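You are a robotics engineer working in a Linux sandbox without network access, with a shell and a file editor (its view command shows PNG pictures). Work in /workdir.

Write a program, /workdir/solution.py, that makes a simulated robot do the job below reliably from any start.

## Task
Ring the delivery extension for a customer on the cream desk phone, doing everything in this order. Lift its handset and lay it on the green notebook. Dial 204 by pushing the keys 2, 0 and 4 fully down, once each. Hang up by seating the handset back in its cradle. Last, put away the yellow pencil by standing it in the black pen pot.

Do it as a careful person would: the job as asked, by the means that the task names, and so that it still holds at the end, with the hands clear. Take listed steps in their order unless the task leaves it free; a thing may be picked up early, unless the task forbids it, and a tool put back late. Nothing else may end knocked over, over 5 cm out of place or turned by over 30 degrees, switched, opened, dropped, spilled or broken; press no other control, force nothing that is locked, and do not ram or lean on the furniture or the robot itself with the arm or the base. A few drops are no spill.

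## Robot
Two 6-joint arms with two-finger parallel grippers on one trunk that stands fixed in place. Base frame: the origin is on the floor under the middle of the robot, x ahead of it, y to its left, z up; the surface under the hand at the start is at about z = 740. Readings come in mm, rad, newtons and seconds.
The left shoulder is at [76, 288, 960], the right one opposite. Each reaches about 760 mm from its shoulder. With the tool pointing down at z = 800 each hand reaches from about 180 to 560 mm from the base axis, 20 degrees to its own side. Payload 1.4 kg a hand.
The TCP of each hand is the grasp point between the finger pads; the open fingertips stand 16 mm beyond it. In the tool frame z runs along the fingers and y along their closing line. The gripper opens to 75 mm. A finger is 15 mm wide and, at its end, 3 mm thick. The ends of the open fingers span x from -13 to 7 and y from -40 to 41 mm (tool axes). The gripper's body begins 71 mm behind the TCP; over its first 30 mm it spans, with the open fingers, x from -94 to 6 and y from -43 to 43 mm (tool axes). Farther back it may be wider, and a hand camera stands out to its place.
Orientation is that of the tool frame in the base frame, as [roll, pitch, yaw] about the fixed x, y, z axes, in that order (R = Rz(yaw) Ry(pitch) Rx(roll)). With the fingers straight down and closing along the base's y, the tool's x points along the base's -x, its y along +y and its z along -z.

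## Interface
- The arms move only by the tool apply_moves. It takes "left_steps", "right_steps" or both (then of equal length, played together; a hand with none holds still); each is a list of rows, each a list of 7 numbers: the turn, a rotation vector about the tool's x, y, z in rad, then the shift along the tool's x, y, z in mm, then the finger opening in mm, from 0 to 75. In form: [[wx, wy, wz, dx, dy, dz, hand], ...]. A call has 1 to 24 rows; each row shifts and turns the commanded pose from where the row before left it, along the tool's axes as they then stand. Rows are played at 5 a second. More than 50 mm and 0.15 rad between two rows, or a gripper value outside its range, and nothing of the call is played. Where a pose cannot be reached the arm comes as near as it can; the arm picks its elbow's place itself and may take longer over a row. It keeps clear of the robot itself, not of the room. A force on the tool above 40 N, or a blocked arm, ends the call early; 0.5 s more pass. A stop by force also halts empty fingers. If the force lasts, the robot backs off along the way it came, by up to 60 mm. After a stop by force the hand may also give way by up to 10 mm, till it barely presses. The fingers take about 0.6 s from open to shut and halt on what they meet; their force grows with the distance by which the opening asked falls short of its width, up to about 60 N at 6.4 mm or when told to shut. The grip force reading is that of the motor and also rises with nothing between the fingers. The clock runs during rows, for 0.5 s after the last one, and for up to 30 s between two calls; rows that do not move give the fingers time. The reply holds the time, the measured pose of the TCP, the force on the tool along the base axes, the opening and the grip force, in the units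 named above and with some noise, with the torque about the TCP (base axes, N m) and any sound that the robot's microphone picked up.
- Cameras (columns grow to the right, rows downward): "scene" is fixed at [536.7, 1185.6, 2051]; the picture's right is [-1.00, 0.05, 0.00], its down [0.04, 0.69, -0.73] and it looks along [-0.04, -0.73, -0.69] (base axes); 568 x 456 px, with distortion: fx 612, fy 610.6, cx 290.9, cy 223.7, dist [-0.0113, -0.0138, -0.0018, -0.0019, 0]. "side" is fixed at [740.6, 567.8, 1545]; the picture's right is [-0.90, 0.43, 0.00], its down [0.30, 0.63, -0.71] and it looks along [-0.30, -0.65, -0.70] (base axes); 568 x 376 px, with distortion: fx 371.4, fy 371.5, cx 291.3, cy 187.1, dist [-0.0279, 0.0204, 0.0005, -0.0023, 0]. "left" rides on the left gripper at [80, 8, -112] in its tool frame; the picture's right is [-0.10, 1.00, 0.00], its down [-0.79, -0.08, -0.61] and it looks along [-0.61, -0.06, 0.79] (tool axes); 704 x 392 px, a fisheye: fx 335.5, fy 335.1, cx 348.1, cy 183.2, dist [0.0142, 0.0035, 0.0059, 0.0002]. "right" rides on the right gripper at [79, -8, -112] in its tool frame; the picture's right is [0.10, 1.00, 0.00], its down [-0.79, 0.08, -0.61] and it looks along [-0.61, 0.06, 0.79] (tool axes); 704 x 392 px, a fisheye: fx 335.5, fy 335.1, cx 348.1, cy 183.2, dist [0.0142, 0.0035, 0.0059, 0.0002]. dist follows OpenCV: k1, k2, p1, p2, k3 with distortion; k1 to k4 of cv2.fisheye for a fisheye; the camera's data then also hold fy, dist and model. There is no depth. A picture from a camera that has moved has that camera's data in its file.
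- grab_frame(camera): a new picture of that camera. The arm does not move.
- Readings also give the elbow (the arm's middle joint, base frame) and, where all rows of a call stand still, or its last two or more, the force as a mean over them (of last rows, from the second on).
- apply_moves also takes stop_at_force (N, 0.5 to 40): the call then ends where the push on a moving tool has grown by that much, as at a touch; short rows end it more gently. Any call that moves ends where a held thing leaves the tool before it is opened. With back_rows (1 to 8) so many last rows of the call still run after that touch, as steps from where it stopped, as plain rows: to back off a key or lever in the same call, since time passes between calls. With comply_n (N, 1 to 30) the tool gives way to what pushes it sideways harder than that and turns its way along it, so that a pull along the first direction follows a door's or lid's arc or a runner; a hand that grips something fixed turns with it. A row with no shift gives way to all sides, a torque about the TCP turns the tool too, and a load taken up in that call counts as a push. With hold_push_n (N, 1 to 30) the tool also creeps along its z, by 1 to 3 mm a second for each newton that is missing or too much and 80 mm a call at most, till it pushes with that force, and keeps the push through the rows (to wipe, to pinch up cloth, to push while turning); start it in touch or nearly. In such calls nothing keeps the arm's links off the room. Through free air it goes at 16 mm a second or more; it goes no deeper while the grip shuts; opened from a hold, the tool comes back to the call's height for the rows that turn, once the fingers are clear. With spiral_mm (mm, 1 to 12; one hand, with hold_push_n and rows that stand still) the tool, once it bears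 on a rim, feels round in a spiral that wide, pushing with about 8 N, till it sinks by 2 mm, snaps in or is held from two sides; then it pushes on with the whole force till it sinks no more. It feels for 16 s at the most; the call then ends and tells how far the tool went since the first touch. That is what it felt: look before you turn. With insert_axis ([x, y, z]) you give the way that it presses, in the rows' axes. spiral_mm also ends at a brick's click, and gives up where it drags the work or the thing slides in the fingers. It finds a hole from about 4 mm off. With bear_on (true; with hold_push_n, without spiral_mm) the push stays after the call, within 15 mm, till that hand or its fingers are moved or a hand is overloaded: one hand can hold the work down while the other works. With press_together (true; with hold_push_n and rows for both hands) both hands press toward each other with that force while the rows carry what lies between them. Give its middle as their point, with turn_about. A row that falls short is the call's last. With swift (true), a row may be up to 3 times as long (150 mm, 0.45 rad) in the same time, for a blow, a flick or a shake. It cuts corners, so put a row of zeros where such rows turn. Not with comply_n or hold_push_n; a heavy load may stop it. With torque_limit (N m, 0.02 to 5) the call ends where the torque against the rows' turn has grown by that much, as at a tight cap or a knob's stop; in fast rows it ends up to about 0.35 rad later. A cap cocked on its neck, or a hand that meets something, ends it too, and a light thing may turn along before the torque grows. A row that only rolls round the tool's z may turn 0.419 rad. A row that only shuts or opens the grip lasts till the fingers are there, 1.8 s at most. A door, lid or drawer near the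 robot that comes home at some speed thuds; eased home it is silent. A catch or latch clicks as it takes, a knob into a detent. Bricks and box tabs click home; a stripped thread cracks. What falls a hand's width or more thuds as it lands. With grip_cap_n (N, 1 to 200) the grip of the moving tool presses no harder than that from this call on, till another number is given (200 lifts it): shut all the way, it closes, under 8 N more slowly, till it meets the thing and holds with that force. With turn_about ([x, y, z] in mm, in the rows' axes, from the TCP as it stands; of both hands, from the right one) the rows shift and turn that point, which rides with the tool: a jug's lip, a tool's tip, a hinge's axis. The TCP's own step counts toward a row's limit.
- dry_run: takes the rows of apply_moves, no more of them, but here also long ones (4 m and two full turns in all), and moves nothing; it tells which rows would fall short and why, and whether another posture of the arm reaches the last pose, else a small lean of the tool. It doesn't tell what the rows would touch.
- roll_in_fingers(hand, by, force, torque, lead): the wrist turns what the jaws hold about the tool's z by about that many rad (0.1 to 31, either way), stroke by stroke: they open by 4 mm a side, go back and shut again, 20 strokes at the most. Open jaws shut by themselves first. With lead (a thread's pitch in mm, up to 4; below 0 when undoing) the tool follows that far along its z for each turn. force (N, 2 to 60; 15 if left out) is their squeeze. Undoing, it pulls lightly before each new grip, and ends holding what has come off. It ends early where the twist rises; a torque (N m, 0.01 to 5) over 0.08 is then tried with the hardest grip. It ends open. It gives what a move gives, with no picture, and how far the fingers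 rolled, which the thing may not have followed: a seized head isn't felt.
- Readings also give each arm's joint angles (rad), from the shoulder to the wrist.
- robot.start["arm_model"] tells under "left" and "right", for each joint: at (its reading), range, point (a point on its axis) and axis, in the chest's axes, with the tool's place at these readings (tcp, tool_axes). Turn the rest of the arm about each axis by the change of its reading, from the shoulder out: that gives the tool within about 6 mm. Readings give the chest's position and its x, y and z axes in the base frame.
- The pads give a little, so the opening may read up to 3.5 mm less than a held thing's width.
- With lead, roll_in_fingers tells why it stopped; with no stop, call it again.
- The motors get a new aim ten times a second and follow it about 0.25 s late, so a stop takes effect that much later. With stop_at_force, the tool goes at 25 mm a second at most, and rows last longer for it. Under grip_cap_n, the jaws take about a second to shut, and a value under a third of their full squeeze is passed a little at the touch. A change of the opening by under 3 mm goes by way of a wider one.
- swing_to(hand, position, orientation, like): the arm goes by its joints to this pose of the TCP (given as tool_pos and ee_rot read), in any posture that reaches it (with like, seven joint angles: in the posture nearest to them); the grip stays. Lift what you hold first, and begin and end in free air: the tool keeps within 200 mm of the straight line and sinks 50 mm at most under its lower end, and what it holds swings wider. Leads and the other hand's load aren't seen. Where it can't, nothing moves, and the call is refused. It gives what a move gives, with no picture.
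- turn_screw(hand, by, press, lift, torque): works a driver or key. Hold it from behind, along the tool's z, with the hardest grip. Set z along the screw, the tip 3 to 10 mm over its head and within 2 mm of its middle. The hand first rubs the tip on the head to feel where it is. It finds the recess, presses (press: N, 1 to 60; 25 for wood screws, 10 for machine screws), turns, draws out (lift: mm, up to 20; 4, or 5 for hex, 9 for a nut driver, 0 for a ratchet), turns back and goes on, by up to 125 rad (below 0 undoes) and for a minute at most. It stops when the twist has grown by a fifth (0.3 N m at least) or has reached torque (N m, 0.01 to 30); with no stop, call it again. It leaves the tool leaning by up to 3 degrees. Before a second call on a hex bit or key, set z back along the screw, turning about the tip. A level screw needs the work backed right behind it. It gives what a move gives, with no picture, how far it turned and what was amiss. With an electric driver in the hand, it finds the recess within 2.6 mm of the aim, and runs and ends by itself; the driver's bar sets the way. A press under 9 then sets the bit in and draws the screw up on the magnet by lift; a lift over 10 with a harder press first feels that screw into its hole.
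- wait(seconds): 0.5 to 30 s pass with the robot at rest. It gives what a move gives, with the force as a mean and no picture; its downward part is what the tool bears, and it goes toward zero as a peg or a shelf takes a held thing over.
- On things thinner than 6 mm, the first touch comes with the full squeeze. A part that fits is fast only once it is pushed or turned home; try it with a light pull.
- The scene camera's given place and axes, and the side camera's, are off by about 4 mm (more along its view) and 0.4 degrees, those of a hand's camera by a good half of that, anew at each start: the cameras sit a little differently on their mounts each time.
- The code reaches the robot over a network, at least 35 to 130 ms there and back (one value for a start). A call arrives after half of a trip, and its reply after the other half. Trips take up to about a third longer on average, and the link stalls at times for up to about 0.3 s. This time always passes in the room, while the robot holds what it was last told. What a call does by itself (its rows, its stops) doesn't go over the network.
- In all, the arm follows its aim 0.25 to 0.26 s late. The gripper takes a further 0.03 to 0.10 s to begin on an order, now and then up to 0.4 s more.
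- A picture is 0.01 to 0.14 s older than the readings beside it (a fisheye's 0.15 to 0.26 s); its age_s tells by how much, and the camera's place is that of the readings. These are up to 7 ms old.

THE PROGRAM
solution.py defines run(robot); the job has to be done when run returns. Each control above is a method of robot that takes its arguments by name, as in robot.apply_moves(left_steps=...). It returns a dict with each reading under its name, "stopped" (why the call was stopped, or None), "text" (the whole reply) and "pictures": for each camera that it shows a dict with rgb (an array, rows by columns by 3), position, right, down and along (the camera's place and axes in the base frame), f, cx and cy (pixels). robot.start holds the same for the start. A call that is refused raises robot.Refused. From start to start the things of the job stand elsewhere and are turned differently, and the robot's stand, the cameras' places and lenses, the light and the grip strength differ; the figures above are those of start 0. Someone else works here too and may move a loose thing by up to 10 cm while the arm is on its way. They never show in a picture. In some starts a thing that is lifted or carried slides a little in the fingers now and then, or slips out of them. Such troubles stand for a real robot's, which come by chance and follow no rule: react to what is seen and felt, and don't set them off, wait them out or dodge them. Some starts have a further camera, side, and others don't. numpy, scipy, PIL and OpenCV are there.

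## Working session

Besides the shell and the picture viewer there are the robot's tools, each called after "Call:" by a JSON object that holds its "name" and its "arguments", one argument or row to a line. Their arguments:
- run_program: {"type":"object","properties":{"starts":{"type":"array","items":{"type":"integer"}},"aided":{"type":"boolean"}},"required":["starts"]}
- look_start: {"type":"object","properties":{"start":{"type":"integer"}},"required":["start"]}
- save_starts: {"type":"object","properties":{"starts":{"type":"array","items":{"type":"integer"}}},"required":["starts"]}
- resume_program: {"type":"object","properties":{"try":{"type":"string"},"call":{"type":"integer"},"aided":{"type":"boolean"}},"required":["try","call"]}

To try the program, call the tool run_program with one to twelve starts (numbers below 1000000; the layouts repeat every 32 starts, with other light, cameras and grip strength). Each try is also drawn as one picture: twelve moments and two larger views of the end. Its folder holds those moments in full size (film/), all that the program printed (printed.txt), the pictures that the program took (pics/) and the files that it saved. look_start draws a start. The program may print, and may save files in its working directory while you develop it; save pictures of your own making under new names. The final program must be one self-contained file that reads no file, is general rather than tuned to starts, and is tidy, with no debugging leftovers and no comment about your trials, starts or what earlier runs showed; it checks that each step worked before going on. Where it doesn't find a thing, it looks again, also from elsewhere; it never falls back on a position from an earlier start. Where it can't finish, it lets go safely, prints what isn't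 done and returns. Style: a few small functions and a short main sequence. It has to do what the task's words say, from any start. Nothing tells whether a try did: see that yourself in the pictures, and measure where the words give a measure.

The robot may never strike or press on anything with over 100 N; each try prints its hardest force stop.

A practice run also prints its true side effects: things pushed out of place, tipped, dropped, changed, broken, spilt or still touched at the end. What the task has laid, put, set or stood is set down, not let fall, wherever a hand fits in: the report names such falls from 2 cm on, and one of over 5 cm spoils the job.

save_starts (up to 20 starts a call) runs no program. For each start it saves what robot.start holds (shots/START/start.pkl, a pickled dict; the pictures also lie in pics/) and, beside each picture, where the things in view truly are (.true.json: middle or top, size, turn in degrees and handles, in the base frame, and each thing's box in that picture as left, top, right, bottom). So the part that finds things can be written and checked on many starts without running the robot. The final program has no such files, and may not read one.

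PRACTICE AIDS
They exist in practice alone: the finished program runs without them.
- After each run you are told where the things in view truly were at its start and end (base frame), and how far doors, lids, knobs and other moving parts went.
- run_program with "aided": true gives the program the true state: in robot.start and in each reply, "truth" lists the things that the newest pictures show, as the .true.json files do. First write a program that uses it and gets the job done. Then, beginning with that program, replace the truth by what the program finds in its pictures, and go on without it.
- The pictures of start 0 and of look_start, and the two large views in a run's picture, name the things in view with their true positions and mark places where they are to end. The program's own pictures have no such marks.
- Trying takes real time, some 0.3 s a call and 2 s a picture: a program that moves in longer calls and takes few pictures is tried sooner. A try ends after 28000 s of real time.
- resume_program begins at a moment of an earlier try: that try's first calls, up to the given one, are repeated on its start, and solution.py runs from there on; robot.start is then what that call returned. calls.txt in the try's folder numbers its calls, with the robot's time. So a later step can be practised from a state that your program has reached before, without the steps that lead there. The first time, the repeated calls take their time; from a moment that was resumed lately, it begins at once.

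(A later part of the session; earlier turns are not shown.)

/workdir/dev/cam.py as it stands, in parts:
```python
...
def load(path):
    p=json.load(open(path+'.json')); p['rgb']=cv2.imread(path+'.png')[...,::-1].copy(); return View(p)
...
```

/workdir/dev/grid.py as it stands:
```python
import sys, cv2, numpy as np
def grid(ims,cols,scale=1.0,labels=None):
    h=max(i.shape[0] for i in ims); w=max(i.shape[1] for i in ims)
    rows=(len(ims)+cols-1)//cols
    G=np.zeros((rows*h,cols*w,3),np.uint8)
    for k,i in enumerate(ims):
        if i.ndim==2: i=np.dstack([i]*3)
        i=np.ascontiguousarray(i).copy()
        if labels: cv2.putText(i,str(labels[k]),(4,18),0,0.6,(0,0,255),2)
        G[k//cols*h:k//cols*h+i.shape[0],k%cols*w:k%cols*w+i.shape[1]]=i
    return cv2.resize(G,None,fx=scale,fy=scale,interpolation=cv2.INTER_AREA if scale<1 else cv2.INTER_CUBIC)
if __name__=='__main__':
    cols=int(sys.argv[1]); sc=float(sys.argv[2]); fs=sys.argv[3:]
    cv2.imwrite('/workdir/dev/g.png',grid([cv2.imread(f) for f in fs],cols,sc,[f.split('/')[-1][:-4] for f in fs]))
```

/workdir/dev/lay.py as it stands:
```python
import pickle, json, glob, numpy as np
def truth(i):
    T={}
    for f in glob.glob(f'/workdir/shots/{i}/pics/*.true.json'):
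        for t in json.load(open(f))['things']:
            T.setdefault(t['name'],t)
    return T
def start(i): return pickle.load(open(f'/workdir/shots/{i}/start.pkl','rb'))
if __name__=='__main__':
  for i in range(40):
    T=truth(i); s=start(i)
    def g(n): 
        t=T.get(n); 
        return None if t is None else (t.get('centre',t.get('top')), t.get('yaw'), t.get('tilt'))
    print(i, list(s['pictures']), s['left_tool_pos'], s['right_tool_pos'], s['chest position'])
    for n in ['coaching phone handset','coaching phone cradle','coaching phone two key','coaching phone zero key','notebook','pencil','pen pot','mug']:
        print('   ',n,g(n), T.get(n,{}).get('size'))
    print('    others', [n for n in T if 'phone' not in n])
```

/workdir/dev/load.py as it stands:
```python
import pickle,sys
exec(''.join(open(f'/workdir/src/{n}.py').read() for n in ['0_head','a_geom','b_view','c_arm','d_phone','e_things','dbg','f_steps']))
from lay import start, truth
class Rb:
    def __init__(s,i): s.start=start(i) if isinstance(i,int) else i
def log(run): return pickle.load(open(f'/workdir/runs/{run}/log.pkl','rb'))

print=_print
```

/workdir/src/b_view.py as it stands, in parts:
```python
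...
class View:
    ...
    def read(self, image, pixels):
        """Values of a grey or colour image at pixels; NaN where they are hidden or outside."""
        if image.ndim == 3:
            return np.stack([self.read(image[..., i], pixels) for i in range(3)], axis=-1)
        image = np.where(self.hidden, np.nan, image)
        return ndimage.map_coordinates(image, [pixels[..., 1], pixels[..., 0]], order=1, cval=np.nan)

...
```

Call:
{"name": "run_program", "arguments": {
  "starts": [6,7,9,11,12,13,14,16,18,19],
  "aided": true
}}

```text
start 6: the program ran to its end; ended at 82 s after 70 calls; force stops 0; side effects: none; picture: runs/013_start6/film.png
truly, at the start (base frame, mm): coaching phone handset middle [681.0, 39.0, 856.0], turned -90.0 degrees; notebook middle [417.0, 135.0, 746.0], turned -152.0 degrees; coaching phone two key middle [676.0, -64.0, 823.0], slid to 0.0 (shut 0.0, open 2.0); coaching phone zero key middle [641.0, -64.0, 780.0], slid to 0.0 (shut 0.0, open 2.0); coaching phone four key middle [665.0, -43.0, 809.0], slid to 0.0 (shut 0.0, open 2.0); coaching phone cradle top [696.0, 39.0, 844.0], turned -90.0 degrees; pencil middle [350.0, -141.0, 743.0], turned -180.0 degrees; pen pot middle [461.0, -262.0, 787.0], turned 2.0 degrees; ballpoint middle [450.0, -285.0, 805.0], turned 93.0 degrees; ballpoint middle [448.0, -241.0, 805.0], turned 93.0 degrees; sponge middle [560.0, -360.0, 756.0]; mug middle [590.0, -220.0, 787.0], turned 20.0 degrees; coaching phone speaker key middle [641.0, -119.0, 780.0], slid to 0.0 (shut 0.0, open 2.0); ticket card middle [570.0, -530.0, 740.0], turned -87.0 degrees; coaching phone mute key middle [658.0, -119.0, 801.0], slid to 0.0 (shut 0.0, open 2.0); coaching phone hold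 key middle [676.0, -119.0, 823.0], slid to 0.0 (shut 0.0, open 2.0)
truly, at the end (base frame, mm): coaching phone handset middle [525.0, 50.0, 768.0], turned -150.0 degrees; notebook middle [417.0, 135.0, 746.0], turned -152.0 degrees; coaching phone two key middle [676.0, -64.0, 823.0], slid to 0.0 (shut 0.0, open 2.0); coaching phone zero key middle [641.0, -64.0, 780.0], slid to 0.0 (shut 0.0, open 2.0); coaching phone four key middle [665.0, -43.0, 809.0], slid to 0.0 (shut 0.0, open 2.0); coaching phone cradle top [696.0, 39.0, 844.0], turned -90.0 degrees; pencil middle [350.0, -141.0, 743.0], turned -180.0 degrees; pen pot middle [461.0, -262.0, 787.0], turned 2.0 degrees; ballpoint middle [450.0, -285.0, 805.0], turned 93.0 degrees; ballpoint middle [448.0, -241.0, 805.0], turned 93.0 degrees; sponge middle [560.0, -360.0, 756.0]; mug middle [590.0, -220.0, 787.0], turned 20.0 degrees
truly, parts that move: coaching phone two key slides from 0 (shut) to 2 (open) mm: 0 at the start, 0 to 0 on the way, 0 at the end; coaching phone zero key slides from 0 (shut) to 2 (open) mm: 0 at the start, 0 to 0 on the way, 0 at the end; coaching phone four key slides from 0 (shut) to 2 (open) mm: 0 at the start, 0 to 0 on the way, 0 at the end; coaching phone speaker key slides from 0 (shut) to 2 (open) mm: 0 at the start, 0 to 0 on the way, 0 at the end; coaching phone mute key slides from 0 (shut) to 2 (open) mm: 0 at the start, 0 to 0 on the way, 0 at the end; coaching phone hold key slides from 0 (shut) to 2 (open) mm: 0 at the start, 0 to 0 on the way, 0 at the end; coaching phone redial key slides from 0 (shut) to 2 (open) mm: 0 at the start, 0 to 0 on the way, 0 at the end; coaching phone mail key slides from 0 (shut) to 2 (open) mm: 0 at the start, 0 to 0 on the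 way, 0 at the end

start 7: the program ran to its end; ended at 78 s after 69 calls; force stops 0; side effects: none; picture: runs/013_start7/film.png
truly, at the start (base frame, mm): coaching phone handset middle [681.0, 89.0, 856.0], turned -90.0 degrees; notebook middle [401.0, 265.0, 746.0], turned -159.0 degrees; coaching phone two key middle [676.0, -14.0, 823.0], slid to 0.0 (shut 0.0, open 2.0); coaching phone zero key middle [641.0, -14.0, 780.0], slid to 0.0 (shut 0.0, open 2.0); coaching phone four key middle [665.0, 7.0, 809.0], slid to 0.0 (shut 0.0, open 2.0); coaching phone cradle top [696.0, 89.0, 844.0], turned -90.0 degrees; pencil middle [350.0, -91.0, 743.0], turned -180.0 degrees; pen pot middle [440.0, -220.0, 787.0], turned -136.0 degrees; ballpoint middle [464.0, -227.0, 805.0], turned -46.0 degrees; ballpoint middle [434.0, -196.0, 805.0], turned -46.0 degrees; sponge middle [560.0, -310.0, 756.0]; mug middle [590.0, -170.0, 787.0], turned 20.0 degrees; ticket card middle [570.0, -480.0, 740.0], turned -87.0 degrees; ink pad middle [714.0, -320.0, 748.0], turned -90.0 degrees; coaching phone speaker key middle [641.0, -69.0, 780.0], slid to 0.0 (shut 0.0, open 2.0); coaching phone mute key middle [658.0, -69.0, 801.0], slid to 0.0 (shut 0.0, open 2.0)
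truly, at the end (base frame, mm): coaching phone handset middle [681.0, 91.0, 856.0], turned -90.0 degrees; notebook middle [401.0, 265.0, 746.0], turned -159.0 degrees; coaching phone two key middle [676.0, -14.0, 823.0], slid to 0.0 (shut 0.0, open 2.0); coaching phone zero key middle [641.0, -14.0, 780.0], slid to 0.0 (shut 0.0, open 2.0); coaching phone four key middle [665.0, 7.0, 809.0], slid to 0.0 (shut 0.0, open 2.0); coaching phone cradle top [696.0, 89.0, 844.0], turned -90.0 degrees; pencil middle [350.0, -91.0, 743.0], turned -180.0 degrees; pen pot middle [440.0, -220.0, 787.0], turned -136.0 degrees; ballpoint middle [434.0, -196.0, 805.0], turned -46.0 degrees; ballpoint middle [464.0, -227.0, 805.0], turned -46.0 degrees; sponge middle [560.0, -310.0, 756.0]
truly, parts that move: coaching phone two key slides from 0 (shut) to 2 (open) mm: 0 at the start, 0 to 0 on the way, 0 at the end; coaching phone zero key slides from 0 (shut) to 2 (open) mm: 0 at the start, 0 to 0 on the way, 0 at the end; coaching phone four key slides from 0 (shut) to 2 (open) mm: 0 at the start, 0 to 0 on the way, 0 at the end; coaching phone speaker key slides from 0 (shut) to 2 (open) mm: 0 at the start, 0 to 0 on the way, 0 at the end; coaching phone mute key slides from 0 (shut) to 2 (open) mm: 0 at the start, 0 to 0 on the way, 0 at the end; coaching phone redial key slides from 0 (shut) to 2 (open) mm: 0 at the start, 0 to 0 on the way, 0 at the end; coaching phone star key slides from 0 (shut) to 2 (open) mm: 0 at the start, 0 to 0 on the way, 0 at the end; coaching phone seven key slides from 0 (shut) to 2 (open) mm: 0 at the start, 0 to 0 on the way, 0 at the end

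start 9: the program ran to its end; ended at 83 s after 70 calls; force stops 0; side effects: none; picture: runs/013_start9/film.png
truly, at the start (base frame, mm): coaching phone handset middle [681.0, 139.0, 856.0], turned -90.0 degrees; notebook middle [402.0, 263.0, 746.0], turned -145.0 degrees; coaching phone two key middle [676.0, 36.0, 823.0], slid to 0.0 (shut 0.0, open 2.0); coaching phone zero key middle [641.0, 36.0, 780.0], slid to 0.0 (shut 0.0, open 2.0); coaching phone four key middle [665.0, 57.0, 809.0], slid to 0.0 (shut 0.0, open 2.0); coaching phone cradle top [696.0, 139.0, 844.0], turned -90.0 degrees; pencil middle [350.0, -41.0, 743.0], turned -180.0 degrees; pen pot middle [370.0, -199.0, 787.0], turned 19.0 degrees; ballpoint middle [365.0, -224.0, 805.0], turned 109.0 degrees; ballpoint middle [351.0, -182.0, 805.0], turned 109.0 degrees; sponge middle [560.0, -260.0, 756.0]; ticket card middle [570.0, -430.0, 740.0], turned -87.0 degrees; mug middle [590.0, -120.0, 787.0], turned 20.0 degrees; ink pad middle [714.0, -270.0, 748.0], turned -90.0 degrees; extension card middle [560.0, -590.0, 740.0], turned -94.0 degrees; pencil middle [715.0, -445.0, 743.0], turned 178.0 degrees
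truly, at the end (base frame, mm): coaching phone handset middle [526.0, 204.0, 787.0], turned -116.0 degrees; notebook middle [402.0, 263.0, 746.0], turned -145.0 degrees; coaching phone two key middle [676.0, 36.0, 823.0], slid to 0.0 (shut 0.0, open 2.0); coaching phone zero key middle [641.0, 36.0, 780.0], slid to 0.0 (shut 0.0, open 2.0); coaching phone four key middle [665.0, 57.0, 809.0], slid to 0.0 (shut 0.0, open 2.0); coaching phone cradle top [696.0, 139.0, 844.0], turned -90.0 degrees; pencil middle [350.0, -41.0, 743.0], turned -180.0 degrees; pen pot middle [370.0, -199.0, 787.0], turned 19.0 degrees; ballpoint middle [365.0, -224.0, 805.0], turned 109.0 degrees; ballpoint middle [351.0, -182.0, 805.0], turned 109.0 degrees; sponge middle [560.0, -260.0, 756.0]
truly, parts that move: coaching phone two key slides from 0 (shut) to 2 (open) mm: 0 at the start, 0 to 0 on the way, 0 at the end; coaching phone zero key slides from 0 (shut) to 2 (open) mm: 0 at the start, 0 to 0 on the way, 0 at the end; coaching phone four key slides from 0 (shut) to 2 (open) mm: 0 at the start, 0 to 0 on the way, 0 at the end; coaching phone redial key slides from 0 (shut) to 2 (open) mm: 0 at the start, 0 to 0 on the way, 0 at the end; coaching phone star key slides from 0 (shut) to 2 (open) mm: 0 at the start, 0 to 0 on the way, 0 at the end; coaching phone seven key slides from 0 (shut) to 2 (open) mm: 0 at the start, 0 to 0 on the way, 0 at the end; coaching phone mail key slides from 0 (shut) to 2 (open) mm: 0 at the start, 0 to 0 on the way, 0 at the end; coaching phone eight key slides from 0 (shut) to 2 (open) mm: 0 at the start, 0 to 0 on the way, 0 at the end

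start 11: the program ran to its end; ended at 77 s after 66 calls; force stops 0; side effects: none; picture: runs/013_start11/film.png
truly, at the start (base frame, mm): coaching phone handset middle [681.0, 139.0, 856.0], turned -90.0 degrees; notebook middle [301.0, 202.0, 746.0], turned 179.0 degrees; coaching phone two key middle [676.0, 36.0, 823.0], slid to 0.0 (shut 0.0, open 2.0); coaching phone zero key middle [641.0, 36.0, 780.0], slid to 0.0 (shut 0.0, open 2.0); coaching phone four key middle [665.0, 57.0, 809.0], slid to 0.0 (shut 0.0, open 2.0); coaching phone cradle top [696.0, 139.0, 844.0], turned -90.0 degrees; pencil middle [350.0, -41.0, 743.0], turned -180.0 degrees; pen pot middle [398.0, -202.0, 787.0], turned -146.0 degrees; ballpoint middle [421.0, -213.0, 805.0], turned -56.0 degrees; ballpoint middle [396.0, -177.0, 805.0], turned -56.0 degrees; sponge middle [560.0, -260.0, 756.0]; ticket card middle [570.0, -430.0, 740.0], turned -87.0 degrees; mug middle [590.0, -120.0, 787.0], turned 20.0 degrees; ink pad middle [714.0, -270.0, 748.0], turned -90.0 degrees; extension card middle [560.0, -590.0, 740.0], turned -94.0 degrees; pencil middle [715.0, -445.0, 743.0], turned 178.0 degrees
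truly, at the end (base frame, mm): coaching phone handset middle [527.0, 148.0, 759.0], turned -167.0 degrees; notebook middle [301.0, 202.0, 746.0], turned 179.0 degrees; coaching phone two key middle [676.0, 36.0, 823.0], slid to 0.0 (shut 0.0, open 2.0); coaching phone zero key middle [641.0, 36.0, 780.0], slid to 0.0 (shut 0.0, open 2.0); coaching phone four key middle [665.0, 57.0, 809.0], slid to 0.0 (shut 0.0, open 2.0); coaching phone cradle top [696.0, 139.0, 844.0], turned -90.0 degrees; pencil middle [350.0, -41.0, 743.0], turned -180.0 degrees; pen pot middle [398.0, -202.0, 787.0], turned -146.0 degrees; ballpoint middle [421.0, -213.0, 805.0], turned -56.0 degrees; ballpoint middle [396.0, -177.0, 805.0], turned -56.0 degrees; sponge middle [560.0, -260.0, 756.0]
truly, parts that move: coaching phone two key slides from 0 (shut) to 2 (open) mm: 0 at the start, 0 to 0 on the way, 0 at the end; coaching phone zero key slides from 0 (shut) to 2 (open) mm: 0 at the start, 0 to 0 on the way, 0 at the end; coaching phone four key slides from 0 (shut) to 2 (open) mm: 0 at the start, 0 to 0 on the way, 0 at the end; coaching phone star key slides from 0 (shut) to 2 (open) mm: 0 at the start, 0 to 0 on the way, 0 at the end; coaching phone redial key slides from 0 (shut) to 2 (open) mm: 0 at the start, 0 to 0 on the way, 0 at the end; coaching phone seven key slides from 0 (shut) to 2 (open) mm: 0 at the start, 0 to 0 on the way, 0 at the end; coaching phone mail key slides from 0 (shut) to 2 (open) mm: 0 at the start, 0 to 0 on the way, 0 at the end; coaching phone eight key slides from 0 (shut) to 2 (open) mm: 0 at the start, 0 to 0 on the way, 0 at the end

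start 12: the program ran to its end; ended at 81 s after 71 calls; force stops 0; side effects: none; picture: runs/013_start12/film.png
truly, at the start (base frame, mm): coaching phone handset middle [731.0, 89.0, 856.0], turned -90.0 degrees; notebook middle [442.0, 162.0, 746.0], turned -93.0 degrees; coaching phone two key middle [726.0, -14.0, 823.0], slid to 0.0 (shut 0.0, open 2.0); coaching phone zero key middle [691.0, -14.0, 780.0], slid to 0.0 (shut 0.0, open 2.0); coaching phone four key middle [715.0, 7.0, 809.0], slid to 0.0 (shut 0.0, open 2.0); coaching phone cradle top [746.0, 89.0, 844.0], turned -90.0 degrees; pencil middle [400.0, -91.0, 743.0], turned -180.0 degrees; pen pot middle [475.0, -216.0, 787.0], turned 90.0 degrees; ballpoint middle [453.0, -228.0, 805.0], turned 180.0 degrees; ballpoint middle [497.0, -228.0, 805.0], turned 180.0 degrees
truly, at the end (base frame, mm): coaching phone handset middle [630.0, 111.0, 799.0], turned -100.0 degrees; notebook middle [439.0, 163.0, 746.0], turned -94.0 degrees; coaching phone two key middle [726.0, -14.0, 823.0], slid to 0.0 (shut 0.0, open 2.0); coaching phone zero key middle [691.0, -14.0, 780.0], slid to 0.0 (shut 0.0, open 2.0); coaching phone four key middle [715.0, 7.0, 809.0], slid to 0.0 (shut 0.0, open 2.0); coaching phone cradle top [746.0, 89.0, 844.0], turned -90.0 degrees; pencil middle [400.0, -91.0, 743.0], turned -180.0 degrees; pen pot middle [475.0, -216.0, 787.0], turned 90.0 degrees; ballpoint middle [453.0, -228.0, 805.0], turned 180.0 degrees; ballpoint middle [497.0, -228.0, 805.0], turned 180.0 degrees
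truly, parts that move: coaching phone two key slides from 0 (shut) to 2 (open) mm: 0 at the start, 0 to 0 on the way, 0 at the end; coaching phone zero key slides from 0 (shut) to 2 (open) mm: 0 at the start, 0 to 0 on the way, 0 at the end; coaching phone four key slides from 0 (shut) to 2 (open) mm: 0 at the start, 0 to 0 on the way, 0 at the end; coaching phone redial key slides from 0 (shut) to 2 (open) mm: 0 at the start, 0 to 0 on the way, 0 at the end; coaching phone star key slides from 0 (shut) to 2 (open) mm: 0 at the start, 0 to 0 on the way, 0 at the end; coaching phone seven key slides from 0 (shut) to 2 (open) mm: 0 at the start, 0 to 0 on the way, 0 at the end; coaching phone mail key slides from 0 (shut) to 2 (open) mm: 0 at the start, 0 to 0 on the way, 0 at the end; coaching phone eight key slides from 0 (shut) to 2 (open) mm: 0 at the start, 0 to 0 on the way, 0 at the end

start 13: the program ran to its end; ended at 158 s after 140 calls; force stops 0; side effects: none; picture: runs/013_start13/film.png
truly, at the start (base frame, mm): coaching phone handset middle [681.0, 89.0, 856.0], turned -90.0 degrees; notebook middle [410.0, 156.0, 746.0], turned -76.0 degrees; coaching phone two key middle [676.0, -14.0, 823.0], slid to 0.0 (shut 0.0, open 2.0); coaching phone zero key middle [641.0, -14.0, 780.0], slid to 0.0 (shut 0.0, open 2.0); coaching phone four key middle [665.0, 7.0, 809.0], slid to 0.0 (shut 0.0, open 2.0); coaching phone cradle top [696.0, 89.0, 844.0], turned -90.0 degrees; pencil middle [350.0, -91.0, 743.0], turned -180.0 degrees; pen pot middle [434.0, -252.0, 787.0], turned 109.0 degrees; ballpoint middle [417.0, -271.0, 805.0], turned -161.0 degrees; ballpoint middle [459.0, -256.0, 805.0], turned -161.0 degrees; sponge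 middle [560.0, -310.0, 756.0]; mug middle [590.0, -170.0, 787.0], turned 20.0 degrees; ticket card middle [570.0, -480.0, 740.0], turned -87.0 degrees; ink pad middle [714.0, -320.0, 748.0], turned -90.0 degrees; coaching phone speaker key middle [641.0, -69.0, 780.0], slid to 0.0 (shut 0.0, open 2.0); coaching phone mute key middle [658.0, -69.0, 801.0], slid to 0.0 (shut 0.0, open 2.0)
truly, at the end (base frame, mm): coaching phone handset middle [460.0, 153.0, 772.0], turned -97.0 degrees; notebook middle [410.0, 156.0, 746.0], turned -76.0 degrees; coaching phone two key middle [676.0, -14.0, 823.0], slid to 0.0 (shut 0.0, open 2.0); coaching phone zero key middle [641.0, -14.0, 780.0], slid to 0.0 (shut 0.0, open 2.0); coaching phone four key middle [665.0, 7.0, 809.0], slid to 0.0 (shut 0.0, open 2.0); coaching phone cradle top [696.0, 89.0, 844.0], turned -90.0 degrees; pencil middle [350.0, -91.0, 743.0], turned -180.0 degrees; pen pot middle [434.0, -252.0, 787.0], turned 109.0 degrees; ballpoint middle [417.0, -271.0, 805.0], turned -161.0 degrees; ballpoint middle [459.0, -256.0, 805.0], turned -161.0 degrees; sponge middle [560.0, -310.0, 756.0]
truly, parts that move: coaching phone two key slides from 0 (shut) to 2 (open) mm: 0 at the start, 0 to 1.5 on the way, 0 at the end; coaching phone zero key slides from 0 (shut) to 2 (open) mm: 0 at the start, 0 to 1.5 on the way, 0 at the end; coaching phone four key slides from 0 (shut) to 2 (open) mm: 0 at the start, 0 to 1.5 on the way, 0 at the end; coaching phone speaker key slides from 0 (shut) to 2 (open) mm: 0 at the start, 0 to 0 on the way, 0 at the end; coaching phone mute key slides from 0 (shut) to 2 (open) mm: 0 at the start, 0 to 0 on the way, 0 at the end; coaching phone redial key slides from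 0 (shut) to 2 (open) mm: 0 at the start, 0 to 0 on the way, 0 at the end; coaching phone mail key slides from 0 (shut) to 2 (open) mm: 0 at the start, 0 to 0 on the way, 0 at the end; coaching phone star key slides from 0 (shut) to 2 (open) mm: 0 at the start, 0 to 0 on the way, 0 at the end

start 14: the program ran to its end; ended at 82 s after 69 calls; force stops 0; side effects: none; picture: runs/013_start14/film.png
truly, at the start (base frame, mm): coaching phone handset middle [731.0, 89.0, 856.0], turned -90.0 degrees; notebook middle [440.0, 145.0, 746.0], turned -30.0 degrees; coaching phone two key middle [726.0, -14.0, 823.0], slid to 0.0 (shut 0.0, open 2.0); coaching phone zero key middle [691.0, -14.0, 780.0], slid to 0.0 (shut 0.0, open 2.0); coaching phone four key middle [715.0, 7.0, 809.0], slid to 0.0 (shut 0.0, open 2.0); coaching phone cradle top [746.0, 89.0, 844.0], turned -90.0 degrees; pencil middle [400.0, -91.0, 743.0], turned 180.0 degrees; pen pot middle [489.0, -277.0, 787.0], turned 4.0 degrees; ballpoint middle [475.0, -256.0, 805.0], turned 94.0 degrees; ballpoint middle [478.0, -300.0, 805.0], turned 94.0 degrees
truly, at the end (base frame, mm): coaching phone handset middle [637.0, 141.0, 764.0], turned -72.0 degrees; notebook middle [440.0, 145.0, 746.0], turned -30.0 degrees; coaching phone two key middle [727.0, -14.0, 823.0], slid to 0.0 (shut 0.0, open 2.0); coaching phone zero key middle [691.0, -14.0, 780.0], slid to 0.0 (shut 0.0, open 2.0); coaching phone four key middle [715.0, 7.0, 809.0], slid to 0.0 (shut 0.0, open 2.0); coaching phone cradle top [746.0, 89.0, 844.0], turned -90.0 degrees; pencil middle [400.0, -91.0, 743.0], turned 180.0 degrees; pen pot middle [489.0, -277.0, 787.0], turned 4.0 degrees; ballpoint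 middle [478.0, -300.0, 805.0], turned 94.0 degrees; ballpoint middle [475.0, -256.0, 805.0], turned 94.0 degrees
truly, parts that move: coaching phone two key slides from 0 (shut) to 2 (open) mm: 0 at the start, 0 to 0 on the way, 0 at the end; coaching phone zero key slides from 0 (shut) to 2 (open) mm: 0 at the start, 0 to 0 on the way, 0 at the end; coaching phone four key slides from 0 (shut) to 2 (open) mm: 0 at the start, 0 to 0 on the way, 0 at the end; coaching phone redial key slides from 0 (shut) to 2 (open) mm: 0 at the start, 0 to 0 on the way, 0 at the end; coaching phone star key slides from 0 (shut) to 2 (open) mm: 0 at the start, 0 to 0 on the way, 0 at the end; coaching phone seven key slides from 0 (shut) to 2 (open) mm: 0 at the start, 0 to 0 on the way, 0 at the end; coaching phone mail key slides from 0 (shut) to 2 (open) mm: 0 at the start, 0 to 0 on the way, 0 at the end; coaching phone eight key slides from 0 (shut) to 2 (open) mm: 0 at the start, 0 to 0 on the way, 0 at the end

start 16: the program ran to its end; ended at 84 s after 72 calls; force stops 0; side effects: coach handset was dropped, not set down; picture: runs/013_start16/film.png
truly, at the start (base frame, mm): coaching phone handset middle [681.0, 39.0, 856.0], turned -90.0 degrees; notebook middle [420.0, 137.0, 746.0], turned -120.0 degrees; coaching phone two key middle [676.0, -64.0, 823.0], slid to 0.0 (shut 0.0, open 2.0); coaching phone zero key middle [641.0, -64.0, 780.0], slid to 0.0 (shut 0.0, open 2.0); coaching phone four key middle [665.0, -43.0, 809.0], slid to 0.0 (shut 0.0, open 2.0); coaching phone cradle top [696.0, 39.0, 844.0], turned -90.0 degrees; pencil middle [350.0, -141.0, 743.0], turned 180.0 degrees; pen pot middle [455.0, -236.0, 787.0], turned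 105.0 degrees; ballpoint middle [437.0, -254.0, 805.0], turned -165.0 degrees; ballpoint middle [479.0, -242.0, 805.0], turned -165.0 degrees; mug middle [590.0, -220.0, 787.0], turned 20.0 degrees
truly, at the end (base frame, mm): coaching phone handset middle [587.0, -9.0, 759.0], turned -171.0 degrees; notebook middle [420.0, 137.0, 746.0], turned -120.0 degrees; coaching phone two key middle [676.0, -64.0, 823.0], slid to 0.0 (shut 0.0, open 2.0); coaching phone zero key middle [641.0, -64.0, 780.0], slid to 0.0 (shut 0.0, open 2.0); coaching phone four key middle [665.0, -43.0, 809.0], slid to 0.0 (shut 0.0, open 2.0); coaching phone cradle top [696.0, 39.0, 844.0], turned -90.0 degrees; pencil middle [350.0, -141.0, 743.0], turned 180.0 degrees; pen pot middle [455.0, -236.0, 787.0], turned 105.0 degrees; ballpoint middle [437.0, -254.0, 805.0], turned -165.0 degrees; ballpoint middle [479.0, -242.0, 805.0], turned -165.0 degrees; sponge middle [560.0, -360.0, 756.0]; mug middle [590.0, -220.0, 787.0], turned 20.0 degrees
truly, parts that move: coaching phone two key slides from 0 (shut) to 2 (open) mm: 0 at the start, 0 to 0 on the way, 0 at the end; coaching phone zero key slides from 0 (shut) to 2 (open) mm: 0 at the start, 0 to 0 on the way, 0 at the end; coaching phone four key slides from 0 (shut) to 2 (open) mm: 0 at the start, 0 to 0 on the way, 0 at the end; coaching phone redial key slides from 0 (shut) to 2 (open) mm: 0 at the start, 0 to 0 on the way, 0 at the end; coaching phone star key slides from 0 (shut) to 2 (open) mm: 0 at the start, 0 to 0 on the way, 0 at the end; coaching phone mail key slides from 0 (shut) to 2 (open) mm: 0 at the start, 0 to 0 on the way, 0 at the end; coaching phone seven key slides from 0 (shut) to 2 (open) mm: 0 at the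 start, 0 to 0 on the way, 0 at the end; coaching phone one key slides from 0 (shut) to 2 (open) mm: 0 at the start, 0 to 0 on the way, 0 at the end

start 18: the program ran to its end; ended at 82 s after 70 calls; force stops 0; side effects: none; picture: runs/013_start18/film.png
truly, at the start (base frame, mm): coaching phone handset middle [681.0, 139.0, 856.0], turned -90.0 degrees; notebook middle [362.0, 312.0, 746.0], turned -56.0 degrees; coaching phone two key middle [676.0, 36.0, 823.0], slid to 0.0 (shut 0.0, open 2.0); coaching phone zero key middle [641.0, 36.0, 780.0], slid to 0.0 (shut 0.0, open 2.0); coaching phone four key middle [665.0, 57.0, 809.0], slid to 0.0 (shut 0.0, open 2.0); coaching phone cradle top [696.0, 139.0, 844.0], turned -90.0 degrees; pencil middle [350.0, -41.0, 743.0], turned -180.0 degrees; pen pot middle [398.0, -224.0, 787.0], turned -70.0 degrees; ballpoint middle [373.0, -220.0, 805.0], turned 20.0 degrees; ballpoint middle [415.0, -205.0, 805.0], turned 20.0 degrees; sponge middle [560.0, -260.0, 756.0]; ticket card middle [570.0, -430.0, 740.0], turned -87.0 degrees; mug middle [590.0, -120.0, 787.0], turned 20.0 degrees; ink pad middle [714.0, -270.0, 748.0], turned -90.0 degrees; extension card middle [560.0, -590.0, 740.0], turned -94.0 degrees; pencil middle [715.0, -445.0, 743.0], turned 178.0 degrees
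truly, at the end (base frame, mm): coaching phone handset middle [608.0, 148.0, 810.0], turned -91.0 degrees; notebook middle [362.0, 312.0, 746.0], turned -56.0 degrees; coaching phone two key middle [677.0, 36.0, 823.0], slid to 0.0 (shut 0.0, open 2.0); coaching phone zero key middle [641.0, 36.0, 780.0], slid to 0.0 (shut 0.0, open 2.0); coaching phone four key middle [665.0, 57.0, 809.0], slid to 0.0 (shut 0.0, open 2.0); coaching phone cradle top [697.0, 139.0, 844.0], turned -90.0 degrees; pencil middle [350.0, -41.0, 743.0], turned -180.0 degrees; pen pot middle [398.0, -224.0, 787.0], turned -70.0 degrees; ballpoint middle [373.0, -220.0, 805.0], turned 20.0 degrees; ballpoint middle [415.0, -205.0, 805.0], turned 20.0 degrees; sponge middle [560.0, -260.0, 756.0]
truly, parts that move: coaching phone two key slides from 0 (shut) to 2 (open) mm: 0 at the start, 0 to 0 on the way, 0 at the end; coaching phone zero key slides from 0 (shut) to 2 (open) mm: 0 at the start, 0 to 0 on the way, 0 at the end; coaching phone four key slides from 0 (shut) to 2 (open) mm: 0 at the start, 0 to 0 on the way, 0 at the end; coaching phone star key slides from 0 (shut) to 2 (open) mm: 0 at the start, 0 to 0 on the way, 0 at the end; coaching phone redial key slides from 0 (shut) to 2 (open) mm: 0 at the start, 0 to 0 on the way, 0 at the end; coaching phone seven key slides from 0 (shut) to 2 (open) mm: 0 at the start, 0 to 0 on the way, 0 at the end; coaching phone mail key slides from 0 (shut) to 2 (open) mm: 0 at the start, 0 to 0 on the way, 0 at the end; coaching phone eight key slides from 0 (shut) to 2 (open) mm: 0 at the start, 0 to 0 on the way, 0 at the end

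start 19: the program ran to its end; ended at 150 s after 131 calls; force stops 0; side effects: none; picture: runs/013_start19/film.png
truly, at the start (base frame, mm): coaching phone handset middle [731.0, 39.0, 856.0], turned -90.0 degrees; notebook middle [435.0, 177.0, 746.0], turned -156.0 degrees; coaching phone two key middle [726.0, -64.0, 823.0], slid to 0.0 (shut 0.0, open 2.0); coaching phone zero key middle [691.0, -64.0, 780.0], slid to 0.0 (shut 0.0, open 2.0); coaching phone four key middle [715.0, -43.0, 809.0], slid to 0.0 (shut 0.0, open 2.0); coaching phone cradle top [746.0, 39.0, 844.0], turned -90.0 degrees; pencil middle [400.0, -141.0, 743.0], turned 180.0 degrees; pen pot middle [454.0, -305.0, 787.0], turned 75.0 degrees; ballpoint middle [429.0, -311.0, 805.0], turned 165.0 degrees; ballpoint middle [472.0, -323.0, 805.0], turned 165.0 degrees; mug middle [640.0, -220.0, 787.0], turned 20.0 degrees
truly, at the end (base frame, mm): coaching phone handset middle [520.0, 118.0, 768.0], turned -149.0 degrees; notebook middle [435.0, 177.0, 746.0], turned -156.0 degrees; coaching phone two key middle [726.0, -64.0, 823.0], slid to 0.0 (shut 0.0, open 2.0); coaching phone zero key middle [691.0, -64.0, 780.0], slid to 0.0 (shut 0.0, open 2.0); coaching phone four key middle [715.0, -43.0, 809.0], slid to 0.0 (shut 0.0, open 2.0); coaching phone cradle top [746.0, 39.0, 844.0], turned -90.0 degrees; pencil middle [400.0, -141.0, 743.0], turned 180.0 degrees; pen pot middle [454.0, -305.0, 787.0], turned 75.0 degrees; ballpoint middle [429.0, -311.0, 805.0], turned 165.0 degrees; ballpoint middle [472.0, -323.0, 805.0], turned 165.0 degrees
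truly, parts that move: coaching phone two key slides from 0 (shut) to 2 (open) mm: 0 at the start, 0 to 1.5 on the way, 0 at the end; coaching phone zero key slides from 0 (shut) to 2 (open) mm: 0 at the start, 0 to 1.5 on the way, 0 at the end; coaching phone four key slides from 0 (shut) to 2 (open) mm: 0 at the start, 0 to 1.5 on the way, 0 at the end; coaching phone redial key slides from 0 (shut) to 2 (open) mm: 0 at the start, 0 to 0 on the way, 0 at the end; coaching phone star key slides from 0 (shut) to 2 (open) mm: 0 at the start, 0 to 0 on the way, 0 at the end; coaching phone mail key slides from 0 (shut) to 2 (open) mm: 0 at the start, 0 to 0 on the way, 0 at the end; coaching phone seven key slides from 0 (shut) to 2 (open) mm: 0 at the start, 0 to 0 on the way, 0 at the end; coaching phone speaker key slides from 0 (shut) to 2 (open) mm: 0 at the start, 0 to 0 on the way, 0 at the end
```

```bash
cd /workdir; for d in runs/013_*; do echo $d; grep -E "release|DROPPED|lift|!|find handset" $d/debug.txt | cut -c1-150 | awk '!/find handset/ || !s++'; done; sed -n '/===== dial/,$p' runs/013_start19/debug.txt | grep -v "track\|offs" | cut -c1-120 | head -40; cd dev; python3 - <<'E'
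exec(open('load.py').read())
from grid import grid
import glob,re
ims=[];lab=[]
for run in sorted(glob.glob('../runs/013*')):
    L=pickle.load(open(run+'/log.pkl','rb')); txt=open(run+'/debug.txt').read()
    n=[int(x) for x in re.findall(r'\[(\d+)\] find handset',txt)][2]
    v=[v for v in L['views'] if v['n']==n][0]; ims.append(v['picture']['rgb'][:300,120:600,::-1]); lab.append(run[17:])
cv2.imwrite('g.png',grid(ims,3,1,lab))
E
```

```text
runs/013_start11
[49] lift [28.5  1.8 35.6] 41.7
[52] release 0.35 [542.7 162.8 883.8]
[57] find handset ([527.0, 148.0, 759.0], -167.0, 0)
runs/013_start12
[54] lift [33.3  2.5 36.5] 41.8
[57] release 0.35 [621.4 115.1 890.5]
[62] find handset ([630.0, 111.0, 799.0], -100.0, 25)
runs/013_start13
[51] lift [27.6  4.9 33.6] 41.7
[54] release 0.85 [453.2 154.3 852.7]
[59] find handset ([460.0, 153.0, 772.0], -97.0, 0)
[93]   ! 111.2 None ['heard: click']
[114]   ! 130.5 None ['heard: click']
[131]   ! 146.0 None ['heard: click']
runs/013_start14
[52] lift [35.7  1.3 38.9] 41.7
[55] release 0.35 [624.7 109.9 895.7]
[60] find handset ([637.0, 141.0, 764.0], -72.0, 4)
runs/013_start16
[55] lift [31.9  3.1 35.1] 41.6
[58] release 0.1 [646.9  48.5 902.1]
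[59]   ! 70.5 None ['heard: click']
[63] find handset ([587.0, -9.0, 759.0], -171.0, 0)
runs/013_start18
[53] lift [29.2  1.9 35.3] 41.6
[56] release 0.2 [611.4 176.2 894.3]
[61] find handset ([608.0, 148.0, 810.0], -91.0, 34)
runs/013_start19
[47] lift [29.7  2.1 33.6] 41.6
[50] release 0.7 [519.5 136.7 861.2]
[55] find handset ([520.0, 118.0, 768.0], -149.0, 5)
[85]   ! 103.1 None ['heard: click']
[103]   ! 119.8 None ['heard: click']
[121]   ! 136.3 None ['heard: click']
runs/013_start6
[53] lift [32.2  3.4 36.2] 41.7
[56] release 0.5 [541.2  84.3 877.9]
[61] find handset ([525.0, 50.0, 768.0], -150.0, 5)
runs/013_start7
[53]   ! 62.7 None ['heard: click']
[53] lift [35.2  0.9 36.6] 41.4
[55] release 0 [675.2  90.9 912.1]
[56]   ! 65.2 None ['heard: click']
[60] find handset ([681.0, 91.0, 856.0], -90.0, 50)
runs/013_start9
[53] lift [32.5  2.2 37.2] 41.6
[56] release 0.5 [535.6 200.3 877.7]
[61] find handset ([526.0, 204.0, 787.0], -116.0, 9)
[64] ===== dial
[67] search phone 0.5 [702.4 -69.  796.2] 0.0
[75] pointer 2 [0.75, 0.2, -0.63]
[81]  push 0.78 [-0.7  2.   6.6] 3.98
[82]  push 0.58 [-0.5  0.2  5.2] 6.46
[83]  push -0.49 [-0.9 -0.5  2.9] 7.84
[84]  push -0.36 [-0.5  0.6  1.8] 1.71
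[85]   ! 103.1 None ['heard: click']
[85]  push 0.07 [-0.3  0.4  1.1] 6.79
[86]  nod [-0.4 -0.3 -0.4] 6.64
[87]  nod [-1.6 27.2 17. ] -8.14
[92] key 2 True 0.43
[92] pointer 0 [0.63, 0.2, -0.75]
[98]  push 1.0 [-1.3  0.6  6.8] 7.65
[99]  push 0.64 [-1.3 -1.2  5.3] 12.6
[100]  push 0.22 [-1.7  0.   3.6] 6.74
[101]  push -0.1 [-1.5  0.1  2.1] 7.49
[102]  push 0.38 [-1.3 -0.7  1.4] 7.84
[103]   ! 119.8 None ['heard: click']
[103]  push 0.36 [-0.7 -0.5  0.2] 7.53
[104]  nod [-0.7 -1.7 -1.3] 15.71
[105]  nod [-3.2 19.8 10.7] -2.59
[110] key 0 True 0.56
[110] pointer 4 [0.75, 0.2, -0.63]
[116]  push 0.21 [-0.8  0.9  6. ] -2.62
[117]  push 0.38 [-1.1  0.3  5. ] 12.4
[118]  push 0.02 [-0.3  0.4  3.4] 11.19
[119]  push -0.15 [-0.7  0.7  2.1] 9.87
[120]  push -0.3 [-0.9  0.7  0.7] 8.37
[121]   ! 136.3 None ['heard: click']
[121]  push 0.41 [-0.8  0.9  0.2] 10.61
[122]  nod [-0.7  0.3 -1.3] 6.92
[123]  nod [-2.3 22.1 11.5] 2.63
[128] key 4 True 0.63
[131] ===== hang_up
Traceback (most recent call last):
  File "solution.py", line 1002, in run
    step(job)
    ~~~~^^^^^
  File "solution.py", line 1030, in hang_up
```

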